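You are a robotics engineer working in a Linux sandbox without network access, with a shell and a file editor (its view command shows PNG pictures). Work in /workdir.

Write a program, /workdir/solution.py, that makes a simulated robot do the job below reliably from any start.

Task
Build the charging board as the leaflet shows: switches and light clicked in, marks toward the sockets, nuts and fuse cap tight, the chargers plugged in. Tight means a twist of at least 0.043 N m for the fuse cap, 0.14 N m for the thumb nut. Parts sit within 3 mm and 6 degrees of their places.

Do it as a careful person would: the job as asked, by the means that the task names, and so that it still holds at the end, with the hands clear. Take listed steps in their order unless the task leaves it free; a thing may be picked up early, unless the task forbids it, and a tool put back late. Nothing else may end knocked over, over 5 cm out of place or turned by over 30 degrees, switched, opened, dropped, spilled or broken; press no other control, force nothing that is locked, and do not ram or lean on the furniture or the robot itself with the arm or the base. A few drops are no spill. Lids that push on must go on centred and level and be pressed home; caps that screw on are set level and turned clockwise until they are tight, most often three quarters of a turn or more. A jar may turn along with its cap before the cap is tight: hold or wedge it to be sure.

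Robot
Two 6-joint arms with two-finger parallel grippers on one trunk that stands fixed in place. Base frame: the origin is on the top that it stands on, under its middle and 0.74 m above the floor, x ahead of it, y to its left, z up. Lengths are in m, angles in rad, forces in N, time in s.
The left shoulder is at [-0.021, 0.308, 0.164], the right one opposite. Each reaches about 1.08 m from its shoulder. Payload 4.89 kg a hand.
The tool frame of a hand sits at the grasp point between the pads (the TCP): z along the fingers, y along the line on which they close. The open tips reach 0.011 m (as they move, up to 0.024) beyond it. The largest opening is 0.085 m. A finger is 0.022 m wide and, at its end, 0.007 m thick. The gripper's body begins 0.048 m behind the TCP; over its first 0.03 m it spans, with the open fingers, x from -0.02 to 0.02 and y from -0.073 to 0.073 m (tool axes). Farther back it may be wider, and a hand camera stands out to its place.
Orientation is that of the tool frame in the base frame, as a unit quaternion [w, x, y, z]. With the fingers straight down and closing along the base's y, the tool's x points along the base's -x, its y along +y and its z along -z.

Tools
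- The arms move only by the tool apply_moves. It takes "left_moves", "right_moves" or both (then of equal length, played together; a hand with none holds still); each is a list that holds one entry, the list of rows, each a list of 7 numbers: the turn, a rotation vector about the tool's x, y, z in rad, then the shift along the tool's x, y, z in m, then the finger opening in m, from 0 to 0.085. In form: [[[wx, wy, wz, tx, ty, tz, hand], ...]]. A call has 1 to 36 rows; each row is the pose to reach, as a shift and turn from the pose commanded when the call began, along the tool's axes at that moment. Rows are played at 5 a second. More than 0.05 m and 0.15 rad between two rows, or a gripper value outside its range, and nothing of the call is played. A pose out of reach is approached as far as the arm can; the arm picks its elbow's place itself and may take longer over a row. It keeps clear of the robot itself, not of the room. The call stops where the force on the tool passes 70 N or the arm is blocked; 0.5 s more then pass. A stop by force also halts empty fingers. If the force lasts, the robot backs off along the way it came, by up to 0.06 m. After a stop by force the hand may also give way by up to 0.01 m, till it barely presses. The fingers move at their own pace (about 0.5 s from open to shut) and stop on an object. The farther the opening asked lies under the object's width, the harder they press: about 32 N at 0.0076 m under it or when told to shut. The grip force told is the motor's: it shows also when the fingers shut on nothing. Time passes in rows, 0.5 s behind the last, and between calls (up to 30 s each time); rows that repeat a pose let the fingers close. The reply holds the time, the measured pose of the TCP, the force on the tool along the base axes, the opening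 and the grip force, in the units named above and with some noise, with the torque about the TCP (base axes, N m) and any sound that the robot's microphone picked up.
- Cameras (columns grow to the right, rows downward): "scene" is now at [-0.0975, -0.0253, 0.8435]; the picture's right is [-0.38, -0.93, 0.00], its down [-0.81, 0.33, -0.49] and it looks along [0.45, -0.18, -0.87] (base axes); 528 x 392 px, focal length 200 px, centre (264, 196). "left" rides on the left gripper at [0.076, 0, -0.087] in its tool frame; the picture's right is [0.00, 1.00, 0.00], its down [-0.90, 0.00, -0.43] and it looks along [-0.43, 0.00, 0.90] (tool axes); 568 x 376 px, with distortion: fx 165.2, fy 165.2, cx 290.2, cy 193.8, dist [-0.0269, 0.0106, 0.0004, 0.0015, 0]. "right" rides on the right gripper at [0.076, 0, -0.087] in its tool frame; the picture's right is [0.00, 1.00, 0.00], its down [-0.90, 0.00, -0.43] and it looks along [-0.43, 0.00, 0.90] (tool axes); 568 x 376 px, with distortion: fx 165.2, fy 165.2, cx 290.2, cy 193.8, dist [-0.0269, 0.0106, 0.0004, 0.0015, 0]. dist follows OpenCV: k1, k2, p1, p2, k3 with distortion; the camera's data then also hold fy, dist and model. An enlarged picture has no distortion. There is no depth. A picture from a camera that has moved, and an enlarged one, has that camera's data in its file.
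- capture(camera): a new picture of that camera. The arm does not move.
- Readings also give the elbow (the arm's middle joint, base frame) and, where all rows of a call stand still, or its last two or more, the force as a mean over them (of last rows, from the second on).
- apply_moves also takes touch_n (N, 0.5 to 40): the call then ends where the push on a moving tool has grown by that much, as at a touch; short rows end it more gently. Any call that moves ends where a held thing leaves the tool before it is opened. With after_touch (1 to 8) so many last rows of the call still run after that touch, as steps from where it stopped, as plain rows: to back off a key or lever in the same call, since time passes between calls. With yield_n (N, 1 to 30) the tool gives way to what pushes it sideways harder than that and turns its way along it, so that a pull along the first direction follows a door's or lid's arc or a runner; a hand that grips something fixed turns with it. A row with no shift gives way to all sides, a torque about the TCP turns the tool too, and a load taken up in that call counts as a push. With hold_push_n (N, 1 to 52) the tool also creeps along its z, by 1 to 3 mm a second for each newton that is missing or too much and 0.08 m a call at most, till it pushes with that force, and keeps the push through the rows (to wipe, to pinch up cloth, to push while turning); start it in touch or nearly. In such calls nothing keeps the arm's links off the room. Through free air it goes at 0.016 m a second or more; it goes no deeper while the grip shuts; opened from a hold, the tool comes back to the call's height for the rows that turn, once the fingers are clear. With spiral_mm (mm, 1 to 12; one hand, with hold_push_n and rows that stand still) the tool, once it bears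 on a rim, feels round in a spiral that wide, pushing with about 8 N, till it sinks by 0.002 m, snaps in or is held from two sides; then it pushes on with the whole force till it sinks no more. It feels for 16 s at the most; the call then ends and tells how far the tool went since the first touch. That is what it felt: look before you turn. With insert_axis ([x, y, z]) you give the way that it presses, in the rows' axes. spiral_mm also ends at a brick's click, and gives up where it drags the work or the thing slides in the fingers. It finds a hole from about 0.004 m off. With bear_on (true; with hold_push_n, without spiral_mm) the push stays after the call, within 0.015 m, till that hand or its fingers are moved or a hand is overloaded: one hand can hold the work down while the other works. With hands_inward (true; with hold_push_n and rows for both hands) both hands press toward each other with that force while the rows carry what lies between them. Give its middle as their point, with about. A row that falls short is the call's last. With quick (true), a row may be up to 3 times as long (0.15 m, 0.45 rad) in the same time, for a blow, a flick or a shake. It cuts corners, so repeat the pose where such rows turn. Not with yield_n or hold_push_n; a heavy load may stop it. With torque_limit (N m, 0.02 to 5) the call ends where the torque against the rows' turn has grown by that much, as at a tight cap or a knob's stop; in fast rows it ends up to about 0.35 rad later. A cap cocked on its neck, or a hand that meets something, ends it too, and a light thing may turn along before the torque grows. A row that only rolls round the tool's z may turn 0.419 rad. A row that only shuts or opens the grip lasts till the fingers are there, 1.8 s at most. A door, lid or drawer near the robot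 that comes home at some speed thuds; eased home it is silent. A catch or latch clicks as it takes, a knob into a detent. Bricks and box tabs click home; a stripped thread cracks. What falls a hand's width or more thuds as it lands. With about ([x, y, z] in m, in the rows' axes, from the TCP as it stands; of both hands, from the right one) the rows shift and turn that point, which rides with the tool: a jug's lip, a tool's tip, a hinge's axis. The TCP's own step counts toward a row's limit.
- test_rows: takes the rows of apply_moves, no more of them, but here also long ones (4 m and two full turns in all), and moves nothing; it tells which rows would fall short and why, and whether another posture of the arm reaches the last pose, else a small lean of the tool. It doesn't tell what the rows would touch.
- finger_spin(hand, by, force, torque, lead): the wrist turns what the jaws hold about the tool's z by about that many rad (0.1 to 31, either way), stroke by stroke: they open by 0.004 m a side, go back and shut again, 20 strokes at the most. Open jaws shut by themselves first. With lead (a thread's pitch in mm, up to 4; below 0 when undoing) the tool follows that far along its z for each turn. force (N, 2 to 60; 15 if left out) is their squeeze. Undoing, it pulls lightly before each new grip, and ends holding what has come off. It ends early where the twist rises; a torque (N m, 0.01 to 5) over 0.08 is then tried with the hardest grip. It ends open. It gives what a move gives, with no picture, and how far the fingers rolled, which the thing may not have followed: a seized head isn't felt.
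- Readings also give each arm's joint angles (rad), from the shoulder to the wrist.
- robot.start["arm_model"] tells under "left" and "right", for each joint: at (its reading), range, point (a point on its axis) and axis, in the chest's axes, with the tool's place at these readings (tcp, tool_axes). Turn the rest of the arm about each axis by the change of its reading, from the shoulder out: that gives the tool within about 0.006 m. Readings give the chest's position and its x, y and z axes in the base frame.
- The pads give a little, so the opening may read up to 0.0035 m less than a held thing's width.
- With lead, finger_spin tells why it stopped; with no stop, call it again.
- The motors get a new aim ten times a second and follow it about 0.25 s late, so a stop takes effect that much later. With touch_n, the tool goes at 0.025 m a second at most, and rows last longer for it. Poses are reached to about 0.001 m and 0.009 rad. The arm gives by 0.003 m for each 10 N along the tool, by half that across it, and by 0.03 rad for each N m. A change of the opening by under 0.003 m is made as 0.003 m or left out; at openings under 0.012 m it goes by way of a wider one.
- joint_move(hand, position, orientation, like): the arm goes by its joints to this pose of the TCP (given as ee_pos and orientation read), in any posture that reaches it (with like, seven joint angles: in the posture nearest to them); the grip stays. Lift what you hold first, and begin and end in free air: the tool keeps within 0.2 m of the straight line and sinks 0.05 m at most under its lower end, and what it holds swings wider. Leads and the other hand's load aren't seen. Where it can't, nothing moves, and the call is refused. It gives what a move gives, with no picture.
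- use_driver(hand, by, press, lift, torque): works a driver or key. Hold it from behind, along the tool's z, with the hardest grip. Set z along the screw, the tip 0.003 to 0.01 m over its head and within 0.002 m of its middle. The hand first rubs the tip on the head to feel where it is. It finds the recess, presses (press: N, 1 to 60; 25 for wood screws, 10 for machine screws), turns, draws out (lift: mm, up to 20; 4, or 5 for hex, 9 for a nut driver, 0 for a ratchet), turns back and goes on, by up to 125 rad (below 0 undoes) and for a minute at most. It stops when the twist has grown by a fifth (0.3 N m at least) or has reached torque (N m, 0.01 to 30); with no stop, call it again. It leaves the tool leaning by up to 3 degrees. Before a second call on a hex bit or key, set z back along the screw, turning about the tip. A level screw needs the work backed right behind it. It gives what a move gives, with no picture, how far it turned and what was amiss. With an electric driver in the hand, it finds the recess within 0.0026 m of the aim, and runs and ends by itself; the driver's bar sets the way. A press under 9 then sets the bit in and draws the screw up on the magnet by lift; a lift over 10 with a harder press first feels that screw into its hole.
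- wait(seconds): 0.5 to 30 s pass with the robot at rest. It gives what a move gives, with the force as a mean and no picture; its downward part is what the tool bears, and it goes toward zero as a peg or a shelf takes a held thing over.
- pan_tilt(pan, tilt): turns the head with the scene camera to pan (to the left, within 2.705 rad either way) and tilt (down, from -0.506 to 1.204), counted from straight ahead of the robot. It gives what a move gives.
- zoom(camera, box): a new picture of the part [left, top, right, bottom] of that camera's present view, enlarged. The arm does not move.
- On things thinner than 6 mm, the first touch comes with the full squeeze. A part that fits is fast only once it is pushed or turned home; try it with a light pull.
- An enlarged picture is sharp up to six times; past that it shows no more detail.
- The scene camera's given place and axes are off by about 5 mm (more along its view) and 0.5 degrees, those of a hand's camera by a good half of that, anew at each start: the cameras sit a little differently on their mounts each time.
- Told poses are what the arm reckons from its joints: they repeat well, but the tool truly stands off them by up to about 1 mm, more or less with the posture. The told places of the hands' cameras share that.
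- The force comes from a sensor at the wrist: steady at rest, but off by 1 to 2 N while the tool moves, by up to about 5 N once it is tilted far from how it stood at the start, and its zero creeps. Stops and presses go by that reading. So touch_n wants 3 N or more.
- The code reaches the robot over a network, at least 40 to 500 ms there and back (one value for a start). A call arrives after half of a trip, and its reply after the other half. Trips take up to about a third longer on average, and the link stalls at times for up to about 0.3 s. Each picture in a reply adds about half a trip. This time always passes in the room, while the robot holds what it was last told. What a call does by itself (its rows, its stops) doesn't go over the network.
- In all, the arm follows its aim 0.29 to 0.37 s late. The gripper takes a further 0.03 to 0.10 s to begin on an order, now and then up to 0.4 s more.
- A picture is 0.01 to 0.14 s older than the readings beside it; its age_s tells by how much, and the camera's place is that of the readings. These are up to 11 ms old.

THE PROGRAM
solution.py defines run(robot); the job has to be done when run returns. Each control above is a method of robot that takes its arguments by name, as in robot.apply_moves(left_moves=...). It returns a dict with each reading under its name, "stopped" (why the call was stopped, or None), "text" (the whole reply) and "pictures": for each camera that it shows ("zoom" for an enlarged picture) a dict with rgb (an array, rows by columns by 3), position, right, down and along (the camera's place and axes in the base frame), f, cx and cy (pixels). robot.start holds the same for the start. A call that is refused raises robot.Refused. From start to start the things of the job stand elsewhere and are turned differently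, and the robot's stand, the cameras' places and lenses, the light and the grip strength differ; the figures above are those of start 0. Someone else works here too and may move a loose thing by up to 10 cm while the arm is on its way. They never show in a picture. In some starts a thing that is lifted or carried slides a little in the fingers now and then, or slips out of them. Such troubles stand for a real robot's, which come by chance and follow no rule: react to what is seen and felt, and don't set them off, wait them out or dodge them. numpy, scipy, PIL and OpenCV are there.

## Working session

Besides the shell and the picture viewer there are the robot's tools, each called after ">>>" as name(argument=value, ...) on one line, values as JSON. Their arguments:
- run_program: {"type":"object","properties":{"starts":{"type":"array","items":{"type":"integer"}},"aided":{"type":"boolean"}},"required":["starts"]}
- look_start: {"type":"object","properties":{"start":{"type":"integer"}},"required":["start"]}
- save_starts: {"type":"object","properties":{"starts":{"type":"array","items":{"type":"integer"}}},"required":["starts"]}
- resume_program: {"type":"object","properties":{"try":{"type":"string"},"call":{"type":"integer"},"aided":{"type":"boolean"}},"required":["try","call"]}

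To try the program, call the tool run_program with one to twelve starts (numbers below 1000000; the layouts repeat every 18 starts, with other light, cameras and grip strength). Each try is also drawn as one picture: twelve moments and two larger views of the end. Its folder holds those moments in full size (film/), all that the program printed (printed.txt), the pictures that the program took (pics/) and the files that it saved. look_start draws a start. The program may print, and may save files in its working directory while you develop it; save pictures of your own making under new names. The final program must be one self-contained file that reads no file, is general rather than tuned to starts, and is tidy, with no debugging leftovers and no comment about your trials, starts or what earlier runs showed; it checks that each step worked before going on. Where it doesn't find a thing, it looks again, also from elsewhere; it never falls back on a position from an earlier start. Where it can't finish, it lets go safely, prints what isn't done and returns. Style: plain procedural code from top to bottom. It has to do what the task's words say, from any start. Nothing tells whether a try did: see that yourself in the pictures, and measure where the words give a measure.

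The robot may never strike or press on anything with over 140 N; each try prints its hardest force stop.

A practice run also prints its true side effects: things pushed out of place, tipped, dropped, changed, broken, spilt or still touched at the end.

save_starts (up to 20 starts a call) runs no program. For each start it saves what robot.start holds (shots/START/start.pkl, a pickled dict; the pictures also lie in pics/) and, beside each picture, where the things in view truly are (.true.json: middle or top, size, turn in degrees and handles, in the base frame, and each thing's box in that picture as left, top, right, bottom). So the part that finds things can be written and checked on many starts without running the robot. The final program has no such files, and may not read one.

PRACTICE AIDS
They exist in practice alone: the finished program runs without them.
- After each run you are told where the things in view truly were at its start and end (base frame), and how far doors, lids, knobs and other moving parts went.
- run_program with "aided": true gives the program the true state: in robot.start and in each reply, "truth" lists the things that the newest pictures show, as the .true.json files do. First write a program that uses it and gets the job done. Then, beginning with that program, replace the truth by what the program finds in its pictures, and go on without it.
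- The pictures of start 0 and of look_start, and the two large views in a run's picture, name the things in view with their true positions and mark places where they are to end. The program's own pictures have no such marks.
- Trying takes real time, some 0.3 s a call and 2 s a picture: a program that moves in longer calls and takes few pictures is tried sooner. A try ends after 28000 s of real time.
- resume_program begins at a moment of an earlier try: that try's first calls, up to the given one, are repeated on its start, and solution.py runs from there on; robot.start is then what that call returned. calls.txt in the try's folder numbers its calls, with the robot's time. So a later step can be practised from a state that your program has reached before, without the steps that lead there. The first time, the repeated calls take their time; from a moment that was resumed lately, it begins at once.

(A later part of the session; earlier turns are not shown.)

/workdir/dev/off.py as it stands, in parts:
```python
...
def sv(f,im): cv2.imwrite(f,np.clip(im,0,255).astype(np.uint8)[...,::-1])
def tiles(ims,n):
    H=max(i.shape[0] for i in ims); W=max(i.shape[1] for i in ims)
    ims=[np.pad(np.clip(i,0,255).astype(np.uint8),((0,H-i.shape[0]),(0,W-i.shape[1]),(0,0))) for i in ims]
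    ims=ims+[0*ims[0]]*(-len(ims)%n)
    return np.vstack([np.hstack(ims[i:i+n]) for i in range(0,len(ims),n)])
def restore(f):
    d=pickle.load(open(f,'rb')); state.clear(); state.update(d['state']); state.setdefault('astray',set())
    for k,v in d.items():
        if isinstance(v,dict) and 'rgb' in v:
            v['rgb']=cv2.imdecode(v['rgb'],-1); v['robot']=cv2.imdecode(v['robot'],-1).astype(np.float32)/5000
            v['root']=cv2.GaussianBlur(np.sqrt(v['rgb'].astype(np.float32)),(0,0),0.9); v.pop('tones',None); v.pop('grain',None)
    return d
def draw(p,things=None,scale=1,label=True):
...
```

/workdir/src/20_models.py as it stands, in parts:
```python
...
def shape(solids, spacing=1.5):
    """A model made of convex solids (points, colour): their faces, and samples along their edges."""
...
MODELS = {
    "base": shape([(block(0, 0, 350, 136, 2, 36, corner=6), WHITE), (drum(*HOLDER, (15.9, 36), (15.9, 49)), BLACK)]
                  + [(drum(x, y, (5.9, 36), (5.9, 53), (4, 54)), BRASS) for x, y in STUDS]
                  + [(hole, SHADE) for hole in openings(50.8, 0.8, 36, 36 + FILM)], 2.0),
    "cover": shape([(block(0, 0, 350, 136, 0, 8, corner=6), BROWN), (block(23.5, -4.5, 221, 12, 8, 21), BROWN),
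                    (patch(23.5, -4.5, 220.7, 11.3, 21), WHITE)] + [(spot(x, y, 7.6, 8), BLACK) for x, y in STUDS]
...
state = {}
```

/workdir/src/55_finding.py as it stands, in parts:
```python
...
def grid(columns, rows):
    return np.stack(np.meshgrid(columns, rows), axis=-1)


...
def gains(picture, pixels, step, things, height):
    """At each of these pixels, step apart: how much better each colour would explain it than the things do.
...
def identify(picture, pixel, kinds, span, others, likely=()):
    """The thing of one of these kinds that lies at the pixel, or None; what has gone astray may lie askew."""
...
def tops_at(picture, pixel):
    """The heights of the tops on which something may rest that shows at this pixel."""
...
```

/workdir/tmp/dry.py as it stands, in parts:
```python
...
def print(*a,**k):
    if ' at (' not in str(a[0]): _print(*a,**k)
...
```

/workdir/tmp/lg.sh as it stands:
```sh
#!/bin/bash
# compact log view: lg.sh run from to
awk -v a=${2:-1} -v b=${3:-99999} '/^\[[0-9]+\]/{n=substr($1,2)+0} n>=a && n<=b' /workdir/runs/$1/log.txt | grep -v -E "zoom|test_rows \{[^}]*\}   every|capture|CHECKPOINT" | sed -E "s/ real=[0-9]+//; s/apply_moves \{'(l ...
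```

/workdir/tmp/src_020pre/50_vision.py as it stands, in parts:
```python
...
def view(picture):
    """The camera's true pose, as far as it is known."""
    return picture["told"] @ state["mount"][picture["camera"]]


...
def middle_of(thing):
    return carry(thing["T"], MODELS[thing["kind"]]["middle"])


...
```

View /workdir/tmp/b.png

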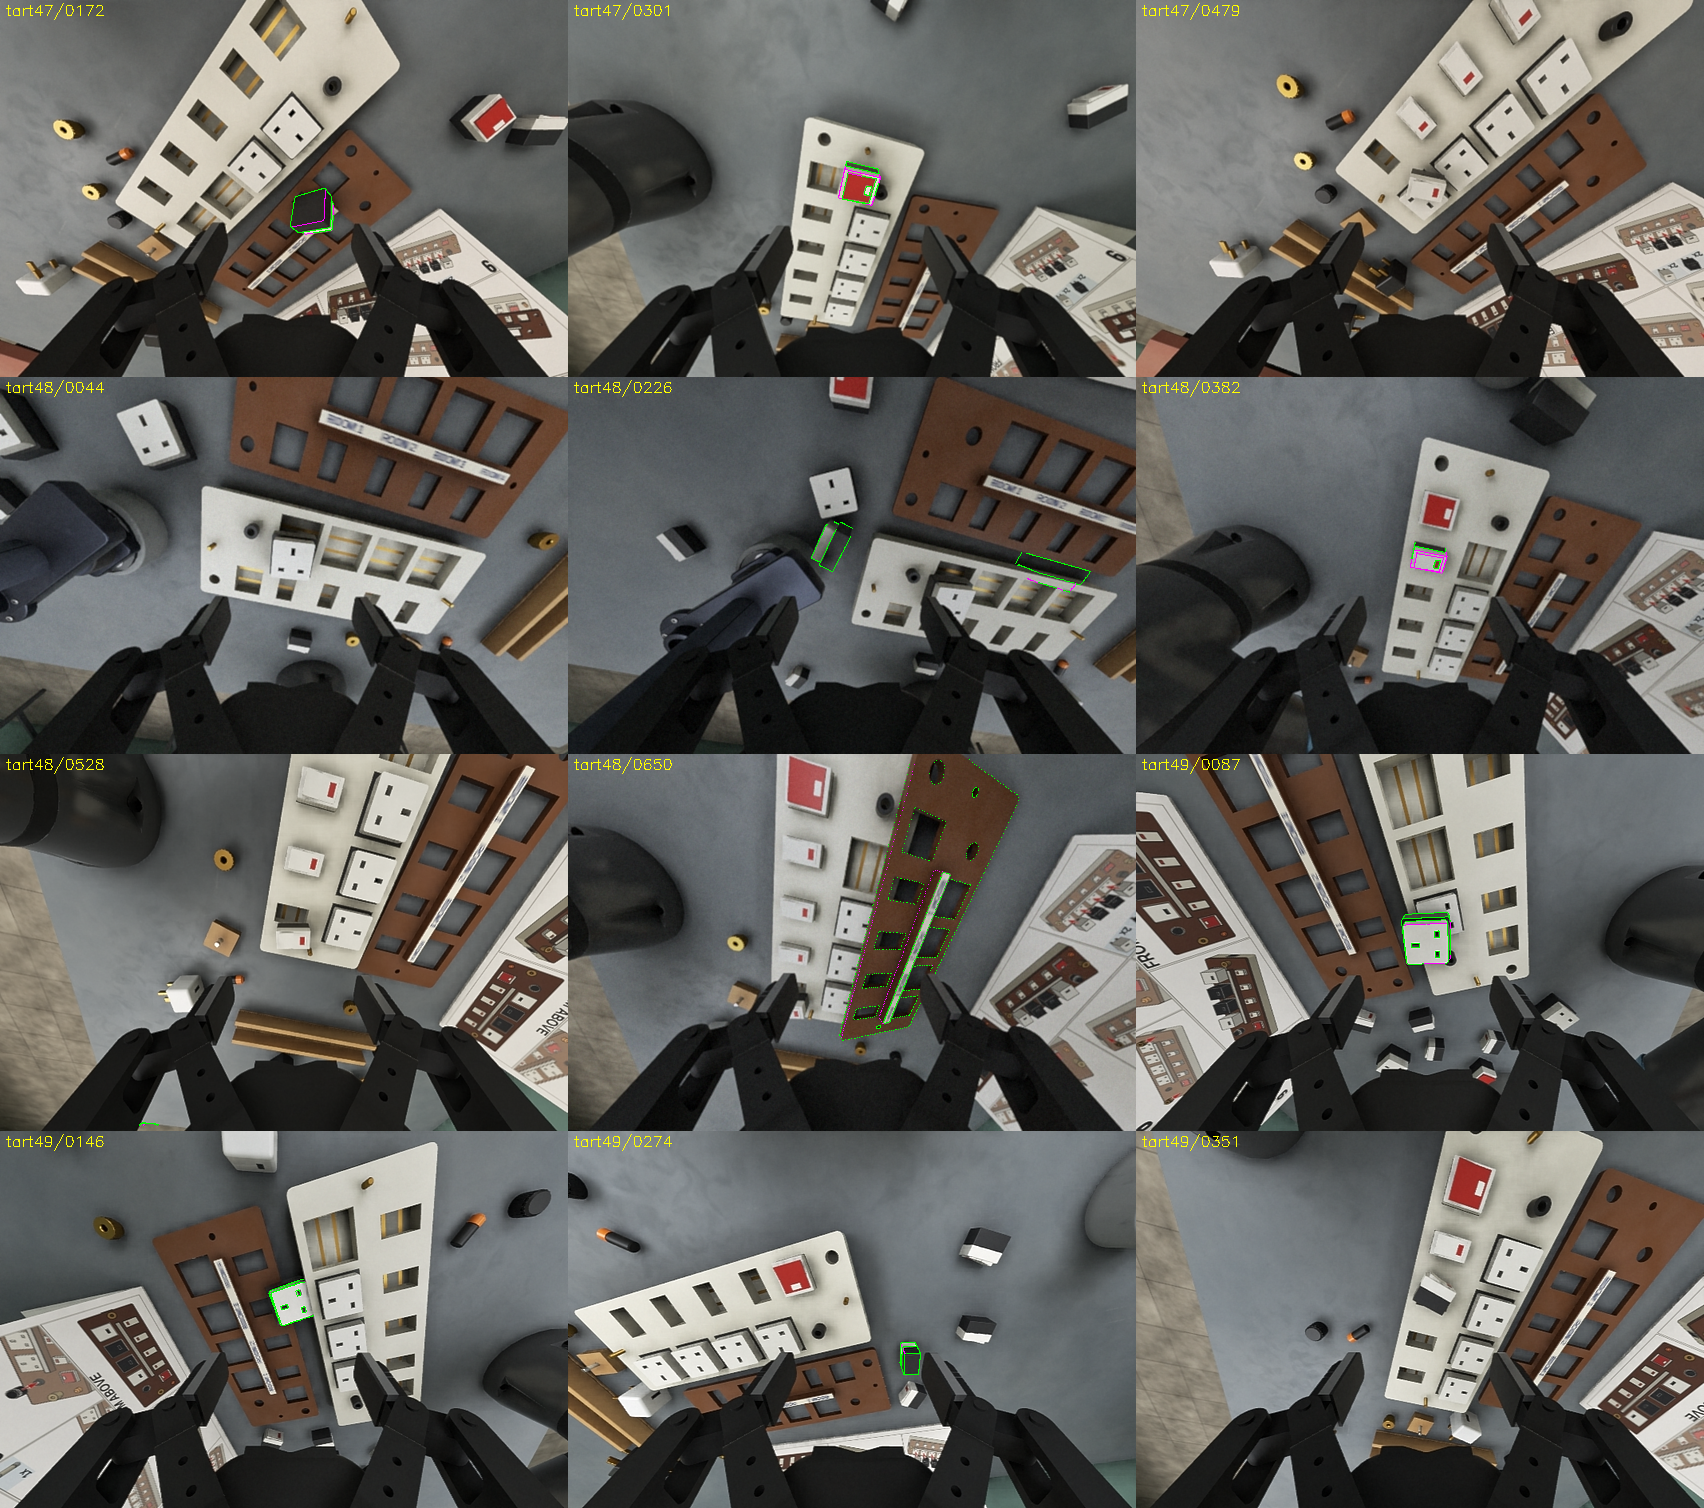

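View /workdir/tmp/a.png

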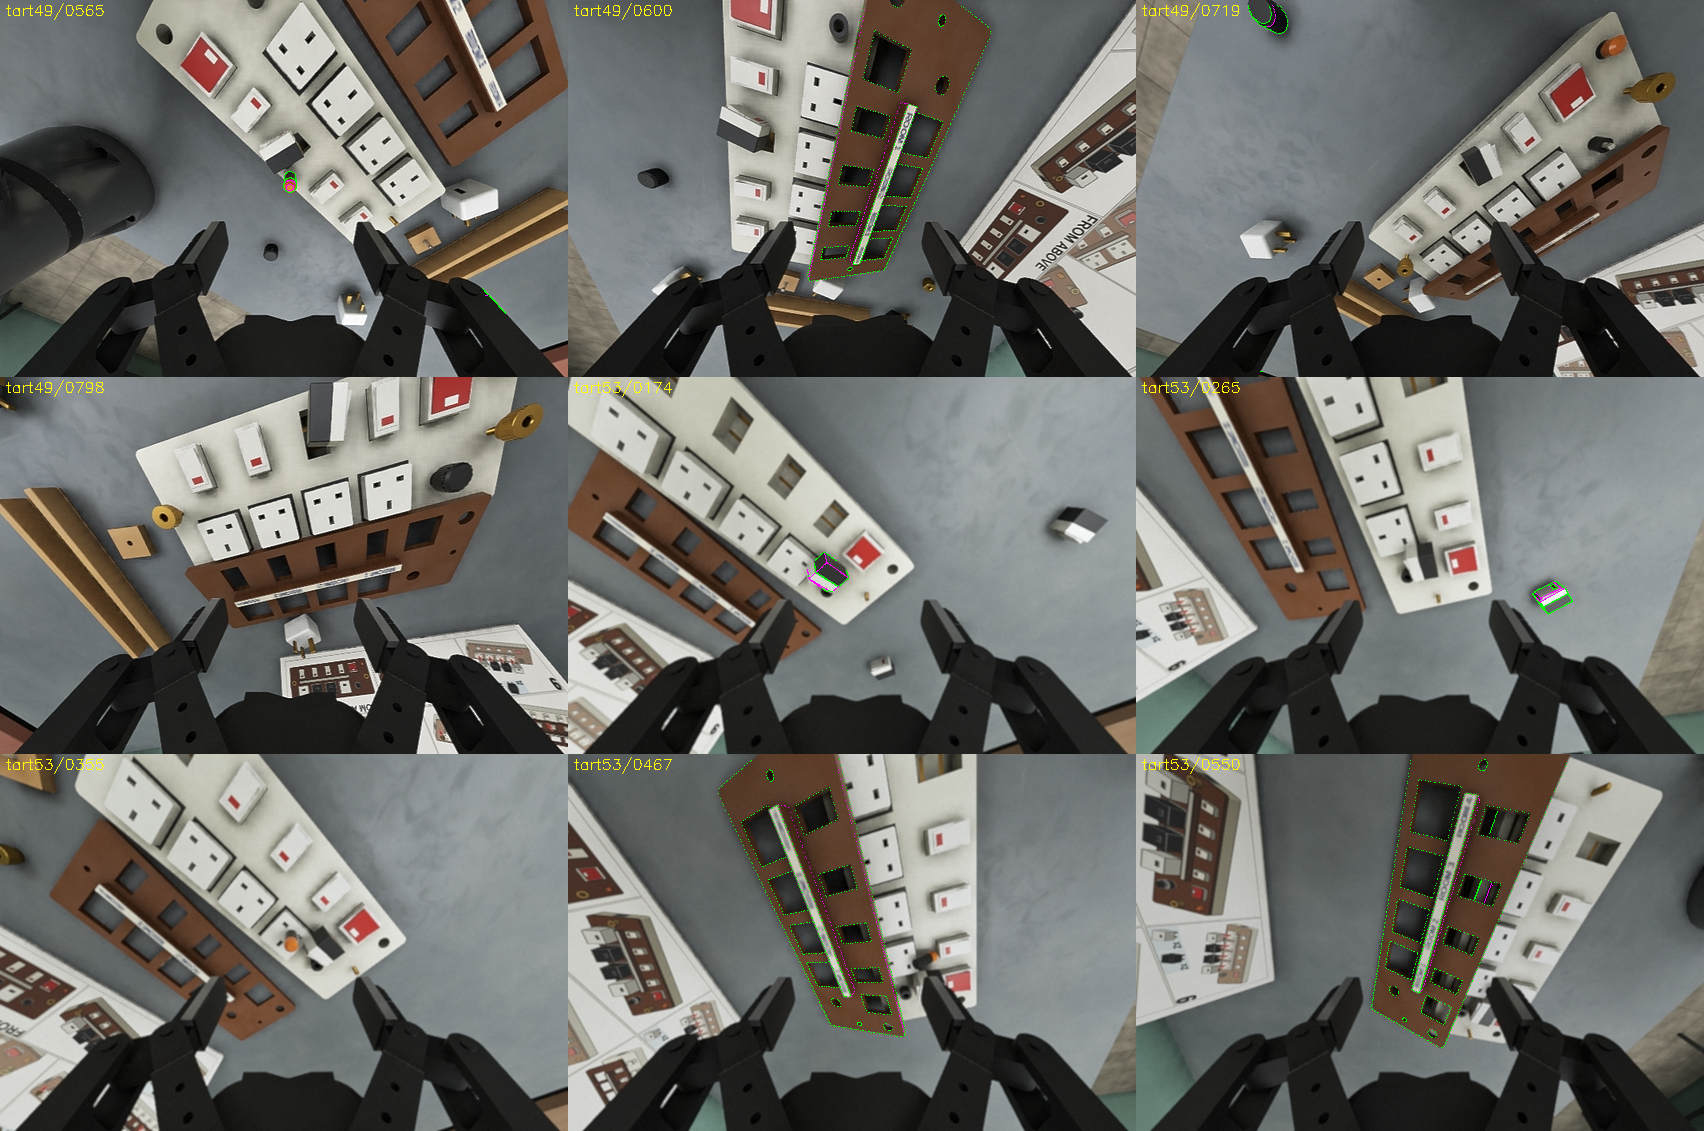

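```bash
cd /workdir && export OMP_NUM_THREADS=1 OPENBLAS_NUM_THREADS=1 && cat > tmp/t57.py <<'EOF'
exec(open('/workdir/dev/off.py').read())
CASES=[('47/0479','small switch',(292,190)),('48/0044','socket',(293,181)),('48/0528','small switch',(293,184)),('49/0351','small switch',(298,163)),('49/0798','white charger',(301,258)),('53/0355','pilot light',(291,189))]
def desc(x): return f"{x['kind']} {middle_of(x).round(3)} up {x['T'][2,:3].round(2)} yaw {np.degrees(np.arctan2(x['T'][1,0],x['T'][0,0])):.0f} "+' '.join(f'{k} {x[k]:.3g}' for k in ('score','fill','seen','support') if k in x)
_pd=pin_down
def pin_down(p,gs,e,o):
    r=_pd(p,gs,e,o); print('    out',len(gs),desc(r),r.get('askew')); return r
ims=[]
for c,kind,px in CASES:
    d=restore(f'runs/023_start{c}_wide.pkl'); p=d['picture']; state['things']=d['before']
    size=MODELS[kind]['radius']; step=max(size/16*p['f']/view(p)[2,3],2)
    pixels=grid(*(np.arange(0,n,step) for n in p['rgb'].shape[1::-1]))
    gain=gains(p,pixels,step,state['things'],MODELS[kind]['hull'][:,2].max())[0]
    news=cv2.GaussianBlur(gain[...,MODELS[kind]['colours']].max(2,initial=0),(0,0),2)
    print(c,kind,'news at',news[int(px[1]/step)-3:int(px[1]/step)+4,int(px[0]/step)-3:int(px[0]/step)+4].max(),'tops',tops_at(p,np.array(px,float)))
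    r=identify(p,np.array(px,float),[kind],0.7*size,state['things']); print('  ->',r and desc(r))
    print('   ',[ (t['centre'],t['tilt'],t['foot_top_z']) for t in d['truth'] or [] if kind.split()[-1] in t['name'] and t['centre'][2]>0.036])
    ims+=[draw(p,label=False),cv2.resize(np.dstack([news*127]*3),(568,377))]
sv('tmp/a.png',tiles(ims,4))
EOF
python tmp/t57.py
```

```text
47/0479 small switch news at 0.28283104 tops [0.0, 0.036]
  -> None
    [([0.376, -0.331, 0.065], 0, [0.048, 0.082])]
48/0044 socket news at 1.1769753 tops [0.0, 0.036]
  -> None
    [([0.183, -0.131, 0.051], 0, [0.036, 0.066])]
48/0528 small switch news at 0.11276275 tops [0.0, 0.036]
  -> None
    [([0.3, -0.303, 0.053], 0, [0.036, 0.07])]
49/0351 small switch news at 0.48654214 tops [0.0, 0.036]
    out 1 small switch [ 0.343 -0.359  0.019] up [-0.  1.  0.] yaw -149 score 1.61e-05 fill 0.346 seen 0.74 support 0.647 None
    out 3 small switch [ 0.343 -0.359  0.019] up [-0.  1.  0.] yaw -149 score 1.61e-05 fill 0.348 seen 0.74 support 0.654 None
    out 4 small switch [ 0.335 -0.365  0.033] up [ 0.69  0.69 -0.24] yaw -163 score 0.000104 fill 0.312 seen 0.884 support 0.899 True
    out 3 small switch [ 0.334 -0.365  0.034] up [ 0.71  0.67 -0.23] yaw -163 score 0.000115 fill 0.308 seen 0.922 support 0.902 True
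  -> small switch [ 0.334 -0.365  0.034] up [ 0.71  0.67 -0.23] yaw -163 score 0.000115 fill 0.308 seen 0.922 support 0.902
    [([0.328, -0.363, 0.047], 90, [0.036, 0.058])]
49/0798 white charger news at 3.8998728 tops [0.0]
    out 3 white charger [ 0.569 -0.237  0.028] up [-0.  0. -1.] yaw -108 score 0.000472 fill 2.98 seen 1 support 0.661 None
    out 5 white charger [ 0.569 -0.237  0.028] up [-0.  0. -1.] yaw -108 score 0.000469 fill 2.98 seen 1 support 0.666 None
    out 6 white charger [ 0.569 -0.238  0.031] up [ 0.87 -0.45 -0.17] yaw 154 score 0.00125 fill 2.9 seen 1 support 0.622 True
    out 5 white charger [ 0.568 -0.238  0.032] up [ 0.87 -0.45 -0.2 ] yaw 157 score 0.00128 fill 2.9 seen 1 support 0.642 True
  -> white charger [ 0.569 -0.237  0.028] up [-0.  0. -1.] yaw -108 score 0.000469 fill 2.98 seen 1 support 0.666
    []
53/0355 pilot light news at 0.885293 tops [0.0, 0.036]
    out 1 pilot light [0.431 0.36  0.053] up [0. 0. 1.] yaw -7 score 1.23e-05 fill 0.803 seen 0.906 support 0.856 None
    out 3 pilot light [0.431 0.36  0.053] up [0. 0. 1.] yaw -7 score 1.22e-05 fill 0.803 seen 0.906 support 0.854 None
  -> pilot light [0.431 0.36  0.053] up [0. 0. 1.] yaw -7 score 1.22e-05 fill 0.803 seen 0.906 support 0.854
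    [([0.427, 0.361, 0.066], 0, [0.048, 0.083])]
```

View /workdir/tmp/a.png

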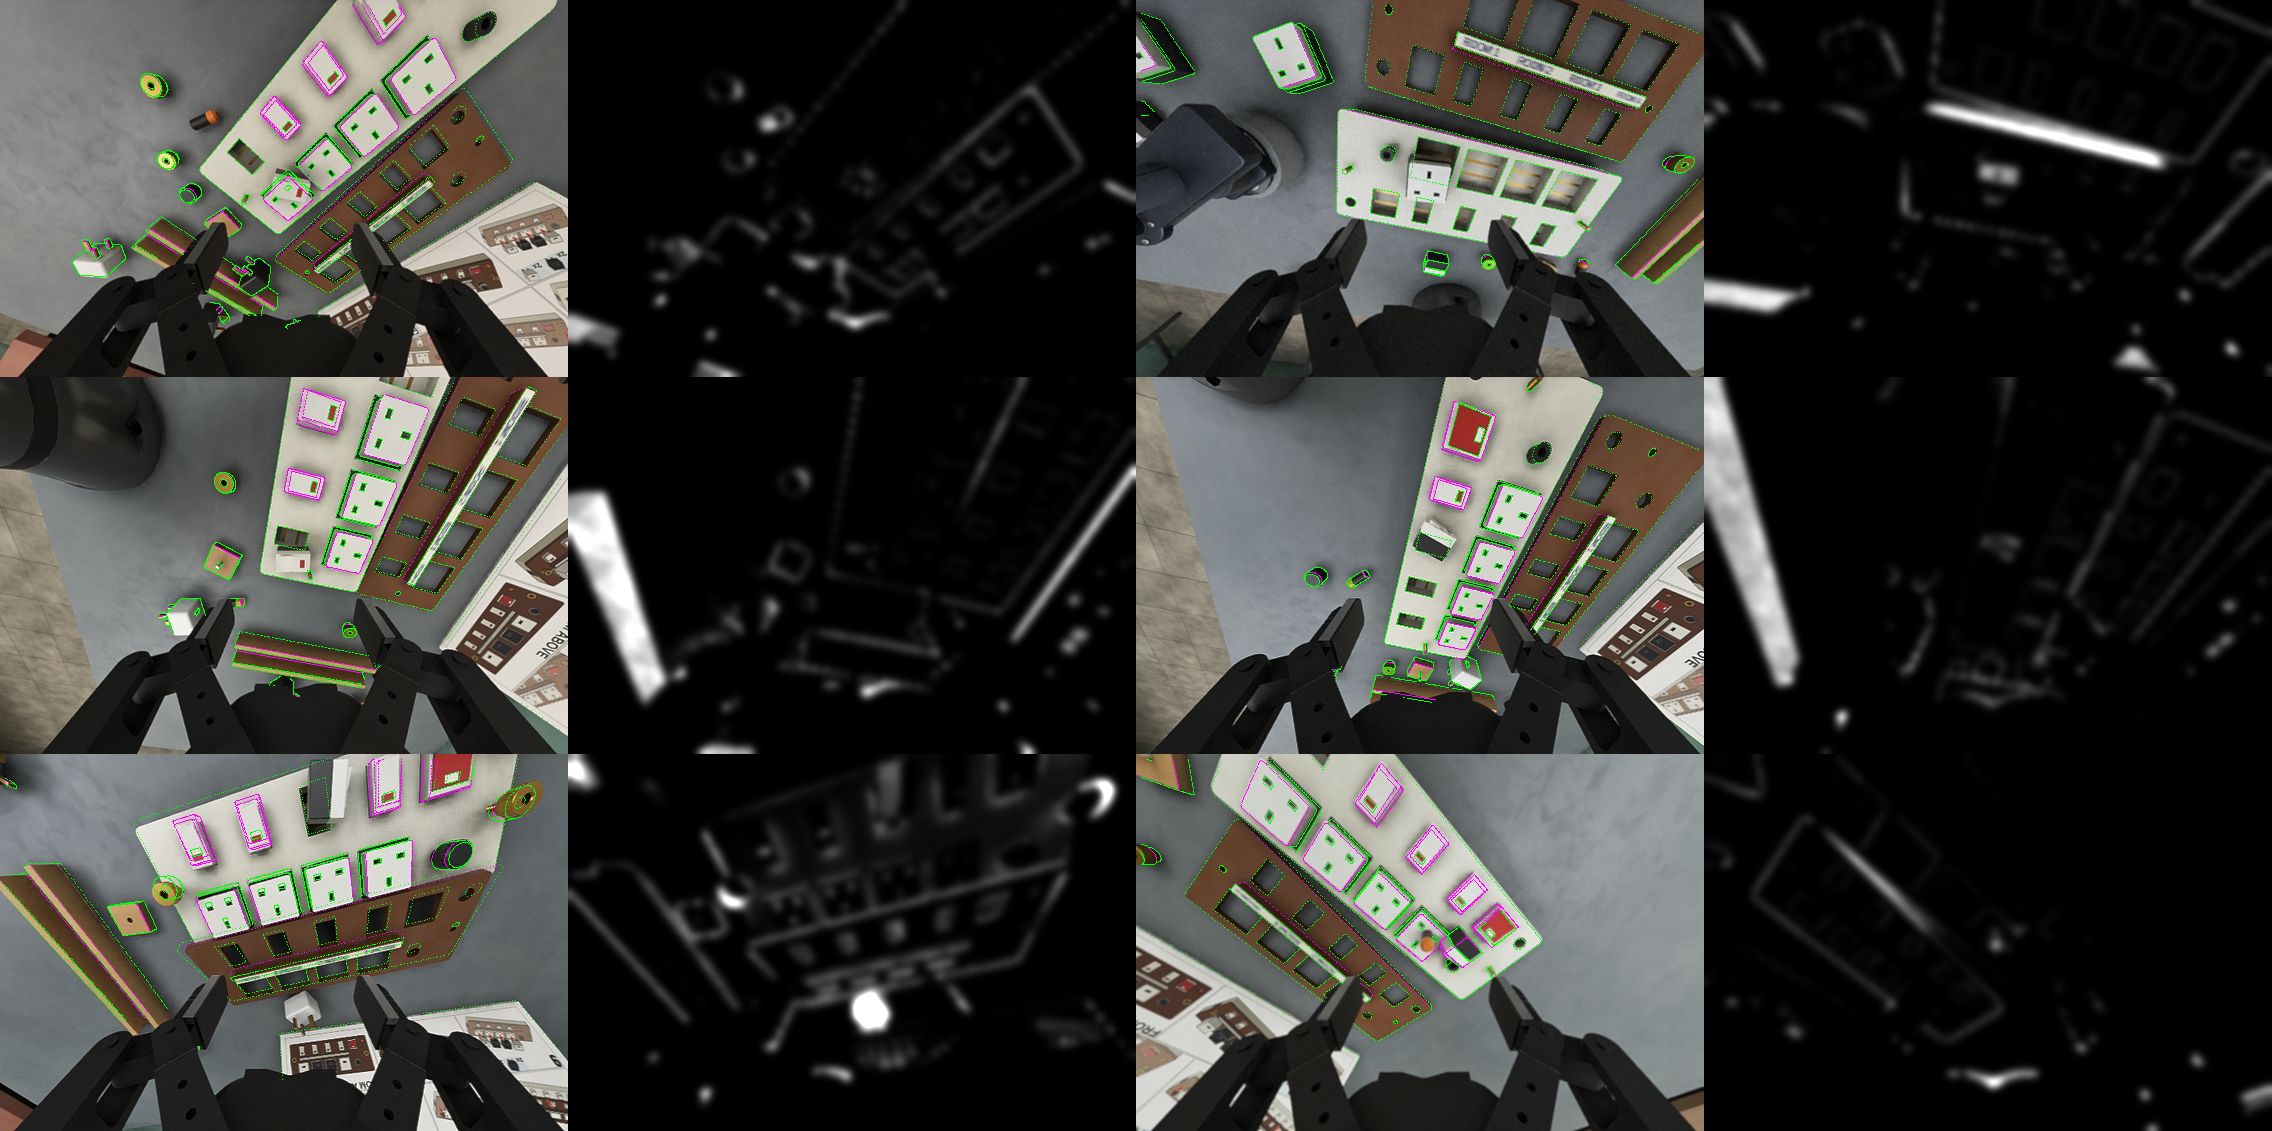

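```bash
cd /workdir && export OMP_NUM_THREADS=1 OPENBLAS_NUM_THREADS=1 && W=210 N=60 tmp/lg.sh 023_start49 590 650; echo; sed -n 565,592p runs/023_start47/log.txt | grep -v -E "zoom|test_rows" | cut -c1-250
```

```text
[590] t=1162.5 r1} p=[ 0.4805 -0.2267 0.0355] F=[-0.4, -1.0, 1.3] o=0.0122 g=24.4 
 took cover in hand [-0.3 1.23 0.41] rot [-0.06 -0.04 -0.04] sup 0.91 TRUE d=[-1. -1.2 0.7] z=[0.0, 0.021] tilt=0
[593] t=1165.8 r8} p=[ 0.4286 -0.2944 0.1125] F=[0.3, 0.3, -2.2] o=0.0122 g=24.2 
 INJECTED DROP cover [0.012 0.0843 0.0876]
[594] t=1167.1 r1} p=[ 0.4287 -0.2943 0.1127] F=[0.2, 0.0, -0.1] o=0.0315 g=0.1 
[595] t=1168.4 r1} p=[ 0.4286 -0.2943 0.1126] F=[0.4, 0.0, -0.1] o=0.0 g=19.0 
 PRINT trouble: injected drop
[596] t=1169.7 r1} p=[ 0.4286 -0.2943 0.1126] F=[0.3, 0.0, 0.1] o=0.0239 g=0.0 
[597] t=1171.2 r3} p=[ 0.4281 -0.2945 0.1579] F=[0.0, -0.3, -0.3] o=0.0239 g=0.2 
[599] t=1173.2 r4} p=[ 0.4331 -0.291 0.16 ] F=[-0.3, -0.1, 0.4] o=0.0851 g=0.0 
 found [(cover, [0.454, -0.267, 0.035])]
 plan cover [ 0.4545 -0.2667 0.0351] 0.1s (right, FINAL, tilt 22, up then 1, w 12 o 28 cost 6.4)
[602] t=1191.3 r5} p=[ 0.458 -0.2627 0.1097] F=[-0.3, -1.5, -1.6] o=0.0452 g=0.0 
 inspect cover True at [ 0.4543 -0.2672 0.0347] up [ 0. -0.4 0.9] moved [ 0.24 -0.29 -0.5 ] rot [ 0.08 -0.01 0.03] sup 0.96
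 plan cover [ 0.4543 -0.2672 0.0347] 0.1s (right, FINAL, tilt 22, up then 1, w 12 o 28 cost 5.8)
[605] t=1196.6 r5, touch_n: 5.0} p=[ 0.4585 -0.2632 0.0586] F=[0.7, -0.9, -1.1] o=0.0285 g=0.2 
[606] t=1197.9 r1} p=[ 0.4586 -0.2631 0.0587] F=[0.6, -1.0, -1.2] o=0.0122 g=23.8 
 took cover in hand [-0.39 1.29 -0.25] rot [-0.05 0.06 0.07] sup 0.92 TRUE d=[-0.7 -0.6 0.6] z=[0.0, 0.069] tilt=21
[609] t=1202.5 r13} p=[ 0.3611 -0.3451 0.1082] F=[0.1, 0.2, -1.9] o=0.0122 g=23.9 
 sight cover in hand [-0.03 -0.02 0.01] rot [-0.03 -0.04 -0.09] sup 0.86 carrier moved [0.58 0.2 0. ] rot [0. 0. 0.1] sup 0.99
[611] t=1205.1 r3, touch_n: 5.0} p=[ 0.3611 -0.3458 0.0928] F=[-0.5, 0.2, -0.7] o=0.0122 g=24.1 
 sight cover in hand [-0.11 -0.1 0.01] rot [-0.02 -0.01 -0.03] sup 0.85 carrier moved [-0.29 -0.23 0. ] rot [ 0. 0. -0.05] sup 0.88
[613] t=1207.3 r3, touch_n: 4.0} p=[ 0.361 -0.3458 0.0926] F=[0.1, -0.3, -2.1] o=0.0122 g=24.3 TOUCH row 2
 off [ 0.52 0.8 14.78] rot [ 0.4 -0.12 0.14]
[614] t=1208.3 r1} p=[ 0.3609 -0.3457 0.0968] F=[-0.4, -0.1, -2.5] o=0.0122 g=24.2 
[615] t=1209.8 r3, touch_n: 5.0} p=[ 0.3604 -0.3456 0.0922] F=[-0.2, -0.2, -0.2] o=0.0122 g=23.4 
 sight cover in hand [ 0.17 -0.27 -0.01] rot [ 0.05 0.11 -0.11] sup 0.77 carrier moved [ 0.06 -0.02 0. ] rot [ 0. 0. -0.] sup 0.87
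[617] t=1211.8 r3, touch_n: 4.0} p=[ 0.3607 -0.3459 0.0925] F=[-0.1, 0.0, -2.0] o=0.0122 g=23.5 TOUCH row 2
 off [ 0.05 -0.22 14.61] rot [-0.42 0.05 0.15]
[618] t=1212.8 r1} p=[ 0.3615 -0.3463 0.0966] F=[0.1, 0.3, -3.5] o=0.0122 g=23.6 
[619] t=1214.4 r3, touch_n: 5.0} p=[ 0.3606 -0.3457 0.0926] F=[-0.6, -1.0, -2.3] o=0.0122 g=24.0 TOUCH row 3
 off [-0.23 -0.18 14.71] rot [-0.46 0.16 0.15]
 sight cover in hand [-0.02 0.03 0. ] rot [ 0.03 0.04 -0.01] sup 0.78 carrier moved [0.3 0.14 0. ] rot [ 0. 0. -0.07] sup 0.87
[621] t=1216.5 r3, touch_n: 4.0} p=[ 0.3614 -0.3458 0.0922] F=[-0.8, 0.2, -2.3] o=0.0122 g=23.6 TOUCH row 2
 off [ 0.22 0.47 14.35] rot [-0.04 0.01 0.23]
[622] t=1217.6 r1} p=[ 0.3612 -0.3457 0.0962] F=[-0.2, -0.3, -2.7] o=0.0122 g=23.8 
 PRINT trouble: it does not go in
[624] t=1221.2 r8} p=[ 0.4576 -0.2648 0.1397] F=[-0.2, -1.1, -4.8] o=0.0122 g=23.5 
[625] t=1225.9 r7, touch_n: 3.0} p=[ 0.4578 -0.2639 0.059 ] F=[0.0, -0.7, -3.8] o=0.0122 g=23.9 TOUCH row 7
 off [ 10.25 113.41 -18.42] rot [-21.54 0.11 0.45]
[626] t=1228.0 r1} p=[ 0.4582 -0.2633 0.0593] F=[0.3, -0.9, -1.8] o=0.0243 g=0.1 
[627] t=1229.5 r3} p=[ 0.4582 -0.2632 0.1036] F=[-0.2, -1.1, -1.8] o=0.0243 g=0.0 
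[628] t=1230.7 pan_tilt {pan: -0.42843992030725364, tilt: 1.2} 
[630] t=1232.3 l2} p=[0.3148 0.0834 0.5001] F=[-0.1, 0.6, -0.1] o=0.0338 g=0.1 
[632] t=1240.7 r35} p=[-0.4135 -0.73 0.3512] F=[0.4, -0.5, 0.0] o=0.0243 g=0.0 
 survey missing {small switch: 1}
 plan cover [ 0.4553 -0.2669 0.0344] 0.0s None
[641] t=1256.0 l13} p=[ 0.4545 -0.2658 0.1634] F=[0.0, 1.1, 0.5] o=0.0847 g=0.1 
 inspect cover True at [ 0.4552 -0.2675 0.0344] up [-0. -0.4 0.9] moved [ 0.34 -0.46 -0.18] rot [ 0. 0.02 -0.05] sup 0.99
 plan cover [ 0.4552 -0.2675 0.0344] 0.0s None
 PRINT trouble: no grip is free on the cover
 plan cover [ 0.4552 -0.2675 0.0344] 0.0s None
[644] t=1259.4 l2} p=[ 0.4545 -0.2669 0.1645] F=[0.5, 1.0, -0.2] o=0.0847 g=0.0 
 inspect cover True at [ 0.455 -0.2675 0.0344] up [-0. -0.4 0.9] moved [-0.15 -0.14 -0.06] rot [-0. -0. 0.01] sup 0.98
 plan cover [ 0.455 -0.2675 0.0344] 0.0s None
 PRINT trouble: no grip is free on the cover
 plan cover [ 0.455 -0.2675 0.0344] 0.0s None
[647] t=1262.9 l2} p=[ 0.455 -0.2682 0.1646] F=[-0.1, 1.1, 0.2] o=0.0847 g=0.0 
 inspect cover True at [ 0.4551 -0.2674 0.0344] up [-0. -0.4 0.9] moved [0.02 0.08 0.03] rot [-0. -0. 0.01] sup 0.98
 plan cover [ 0.4551 -0.2674 0.0344] 0.0s None

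    plan small switch [ 0.0718 -0.0623  0.011 ] 0.7s None
    plan small switch [-0.035   0.1196  0.011 ] 0.7s ('left', [0.22, -0.04, 0.0], 'tilt 45', 'up then 1', 'w 38 o 54 cost 9.3')
[388] t=981.9 real=2331 apply_moves {'left_moves': 28} p=[-0.0451  0.1202  0.097 ] F=[-1.9, 3.1, -1.5] M=[-0.32, -0.34, -0.37] o=0.0539 g=0.0  
    inspect small switch True at [-0.0356  0.1204  0.011 ] up [1. 0. 0.] moved [0.   0.76 0.62] rot [0.05 0.   0.  ] sup 0.84
    plan small switch [-0.0356  0.1204  0.011 ] 0.7s ('left', [0.22, -0.04, 0.0], 'tilt 45', 'up then 1', 'w 38 o 54 cost 3.1')
[391] t=988.7 real=2347 apply_moves {'left_moves': 6, 'touch_n': 5.0} p=[-0.0431  0.1209  0.0284] F=[-1.9, 2.4, -1.4] M=[-0.23, -0.34, -0.29] o=0.0539 g=0.1  
[392] t=990.8 real=2352 apply_moves {'left_moves': 1} p=[-0.0434  0.1208  0.028 ] F=[-2.0, 2.7, -1.6] M=[-0.22, -0.38, -0.32] o=0.0381 g=32.0  
    took small switch in hand [-1.71 -0.08 -1.05] rot [ 0.    0.   -0.01] sup 0.21 TRUE d=[ 2.1  0.2 -0.1] z=[0.0, 0.022] tilt=90
[395] t=999.3 real=2375 apply_moves {'left_moves': 29} p=[ 0.209  -0.0283  0.1057] F=[-1.8, 0.2, -3.1] M=[-0.23, -0.39, 0.06] o=0.0381 g=31.5  
    sight small switch in hand [ 14.43  -0.08 -12.37] rot [ -0.   -19.55   0.02] sup 0.76 
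[397] t=1005.8 real=2393 apply_moves {'left_moves': 10, 'touch_n': 3.0} p=[ 0.2222 -0.0424  0.033 ] F=[-1.8, 0.7, -0.6] M=[-0.07, -0.31, 0.06] o=0.0381 g=32.2 STOP stopped in row 9 (left hand): the force on the tool changed by as much as was asked; t
    off [-1.58  0.27 12.74] rot [-0.08  0.03 -0.08]
[398] t=1007.4 real=2397 apply_moves {'left_moves': 3, 'touch_n': 3.0} p=[ 0.2215 -0.0411  0.0332] F=[-1.4, -0.1, -1.1] M=[-0.09, -0.29, 0.04] o=0.0381 g=31.8 STOP stopped in row 2 (left hand): the force on the tool changed by as much as was asked; t
    off [-0.16 -0.16 12.94] rot [-0.08  0.03 -0.08]
    PRINT   trouble: the resting place is taken
[400] t=1015.3 real=2415 apply_moves {'left_moves': 29} p=[-0.0461  0.1211  0.1072] F=[-2.0, 3.1, -1.5] M=[-0.27, -0.35, -0.36] o=0.0381 g=31.6  
[401] t=1020.2 real=2425 apply_moves {'left_moves': 7, 'touch_n': 3.0} p=[-0.0458  0.1204  0.0281] F=[-2.2, 2.8, -0.6] M=[-0.27, -0.36, -0.33] o=0.0381 g=31.9 STOP stopped in row 7 (left hand): the force on the tool changed by as much as was asked; t
    off [287.26  60.82  22.97] rot [ -81.42  -32.97 -115.21]
[402] t=1021.7 real=2429 apply_moves {'left_moves': 1} p=[-0.0458  0.1204  0.028 ] F=[-2.2, 2.8, -1.7] M=[-0.26, -0.42, -0.32] o=0.0499 g=0.0  
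[403] t=1023.4 real=2433 apply_moves {'left_moves': 3} p=[-0.0459  0.1208  0.0731] F=[-2.6, 2.4, -1.7] M=[-0.21, -0.45, -0.3] o=0.0499 g=0.1  
    plan small switch [ 0.0718 -0.0623  0.011 ] 0.7s None
```

```bash
cd /workdir; ls; wc -l src/*.py; cat build.sh; ls runs | tail -20
```

```text
__pycache__
build.sh
dev
pics
runs
shots
solution.py
src
start0
tmp
    65 src/10_poses.py
   144 src/20_models.py
   204 src/40_arm.py
   278 src/45_motion.py
   285 src/50_vision.py
   327 src/55_finding.py
   132 src/60_survey.py
   156 src/65_looking.py
   205 src/70_planning.py
   165 src/75_handling.py
   109 src/80_fitting.py
    73 src/90_run.py
  2143 total
#!/bin/bash
# build.sh            -> final solution.py ; build.sh dev/a.py dev/b.py -> dev build with these appended
cd /workdir; cat src/*.py "$@" > solution.py; python -m py_compile solution.py && wc -l solution.py
019_start36
019_start40
019_start43
019_start45
020_start0
020_start1
020_start2
020_start3
021_start38
021_start47
021_start48
021_start50
022_start0
022_start1
022_start2
022_start3
023_start47
023_start48
023_start49
023_start53
```

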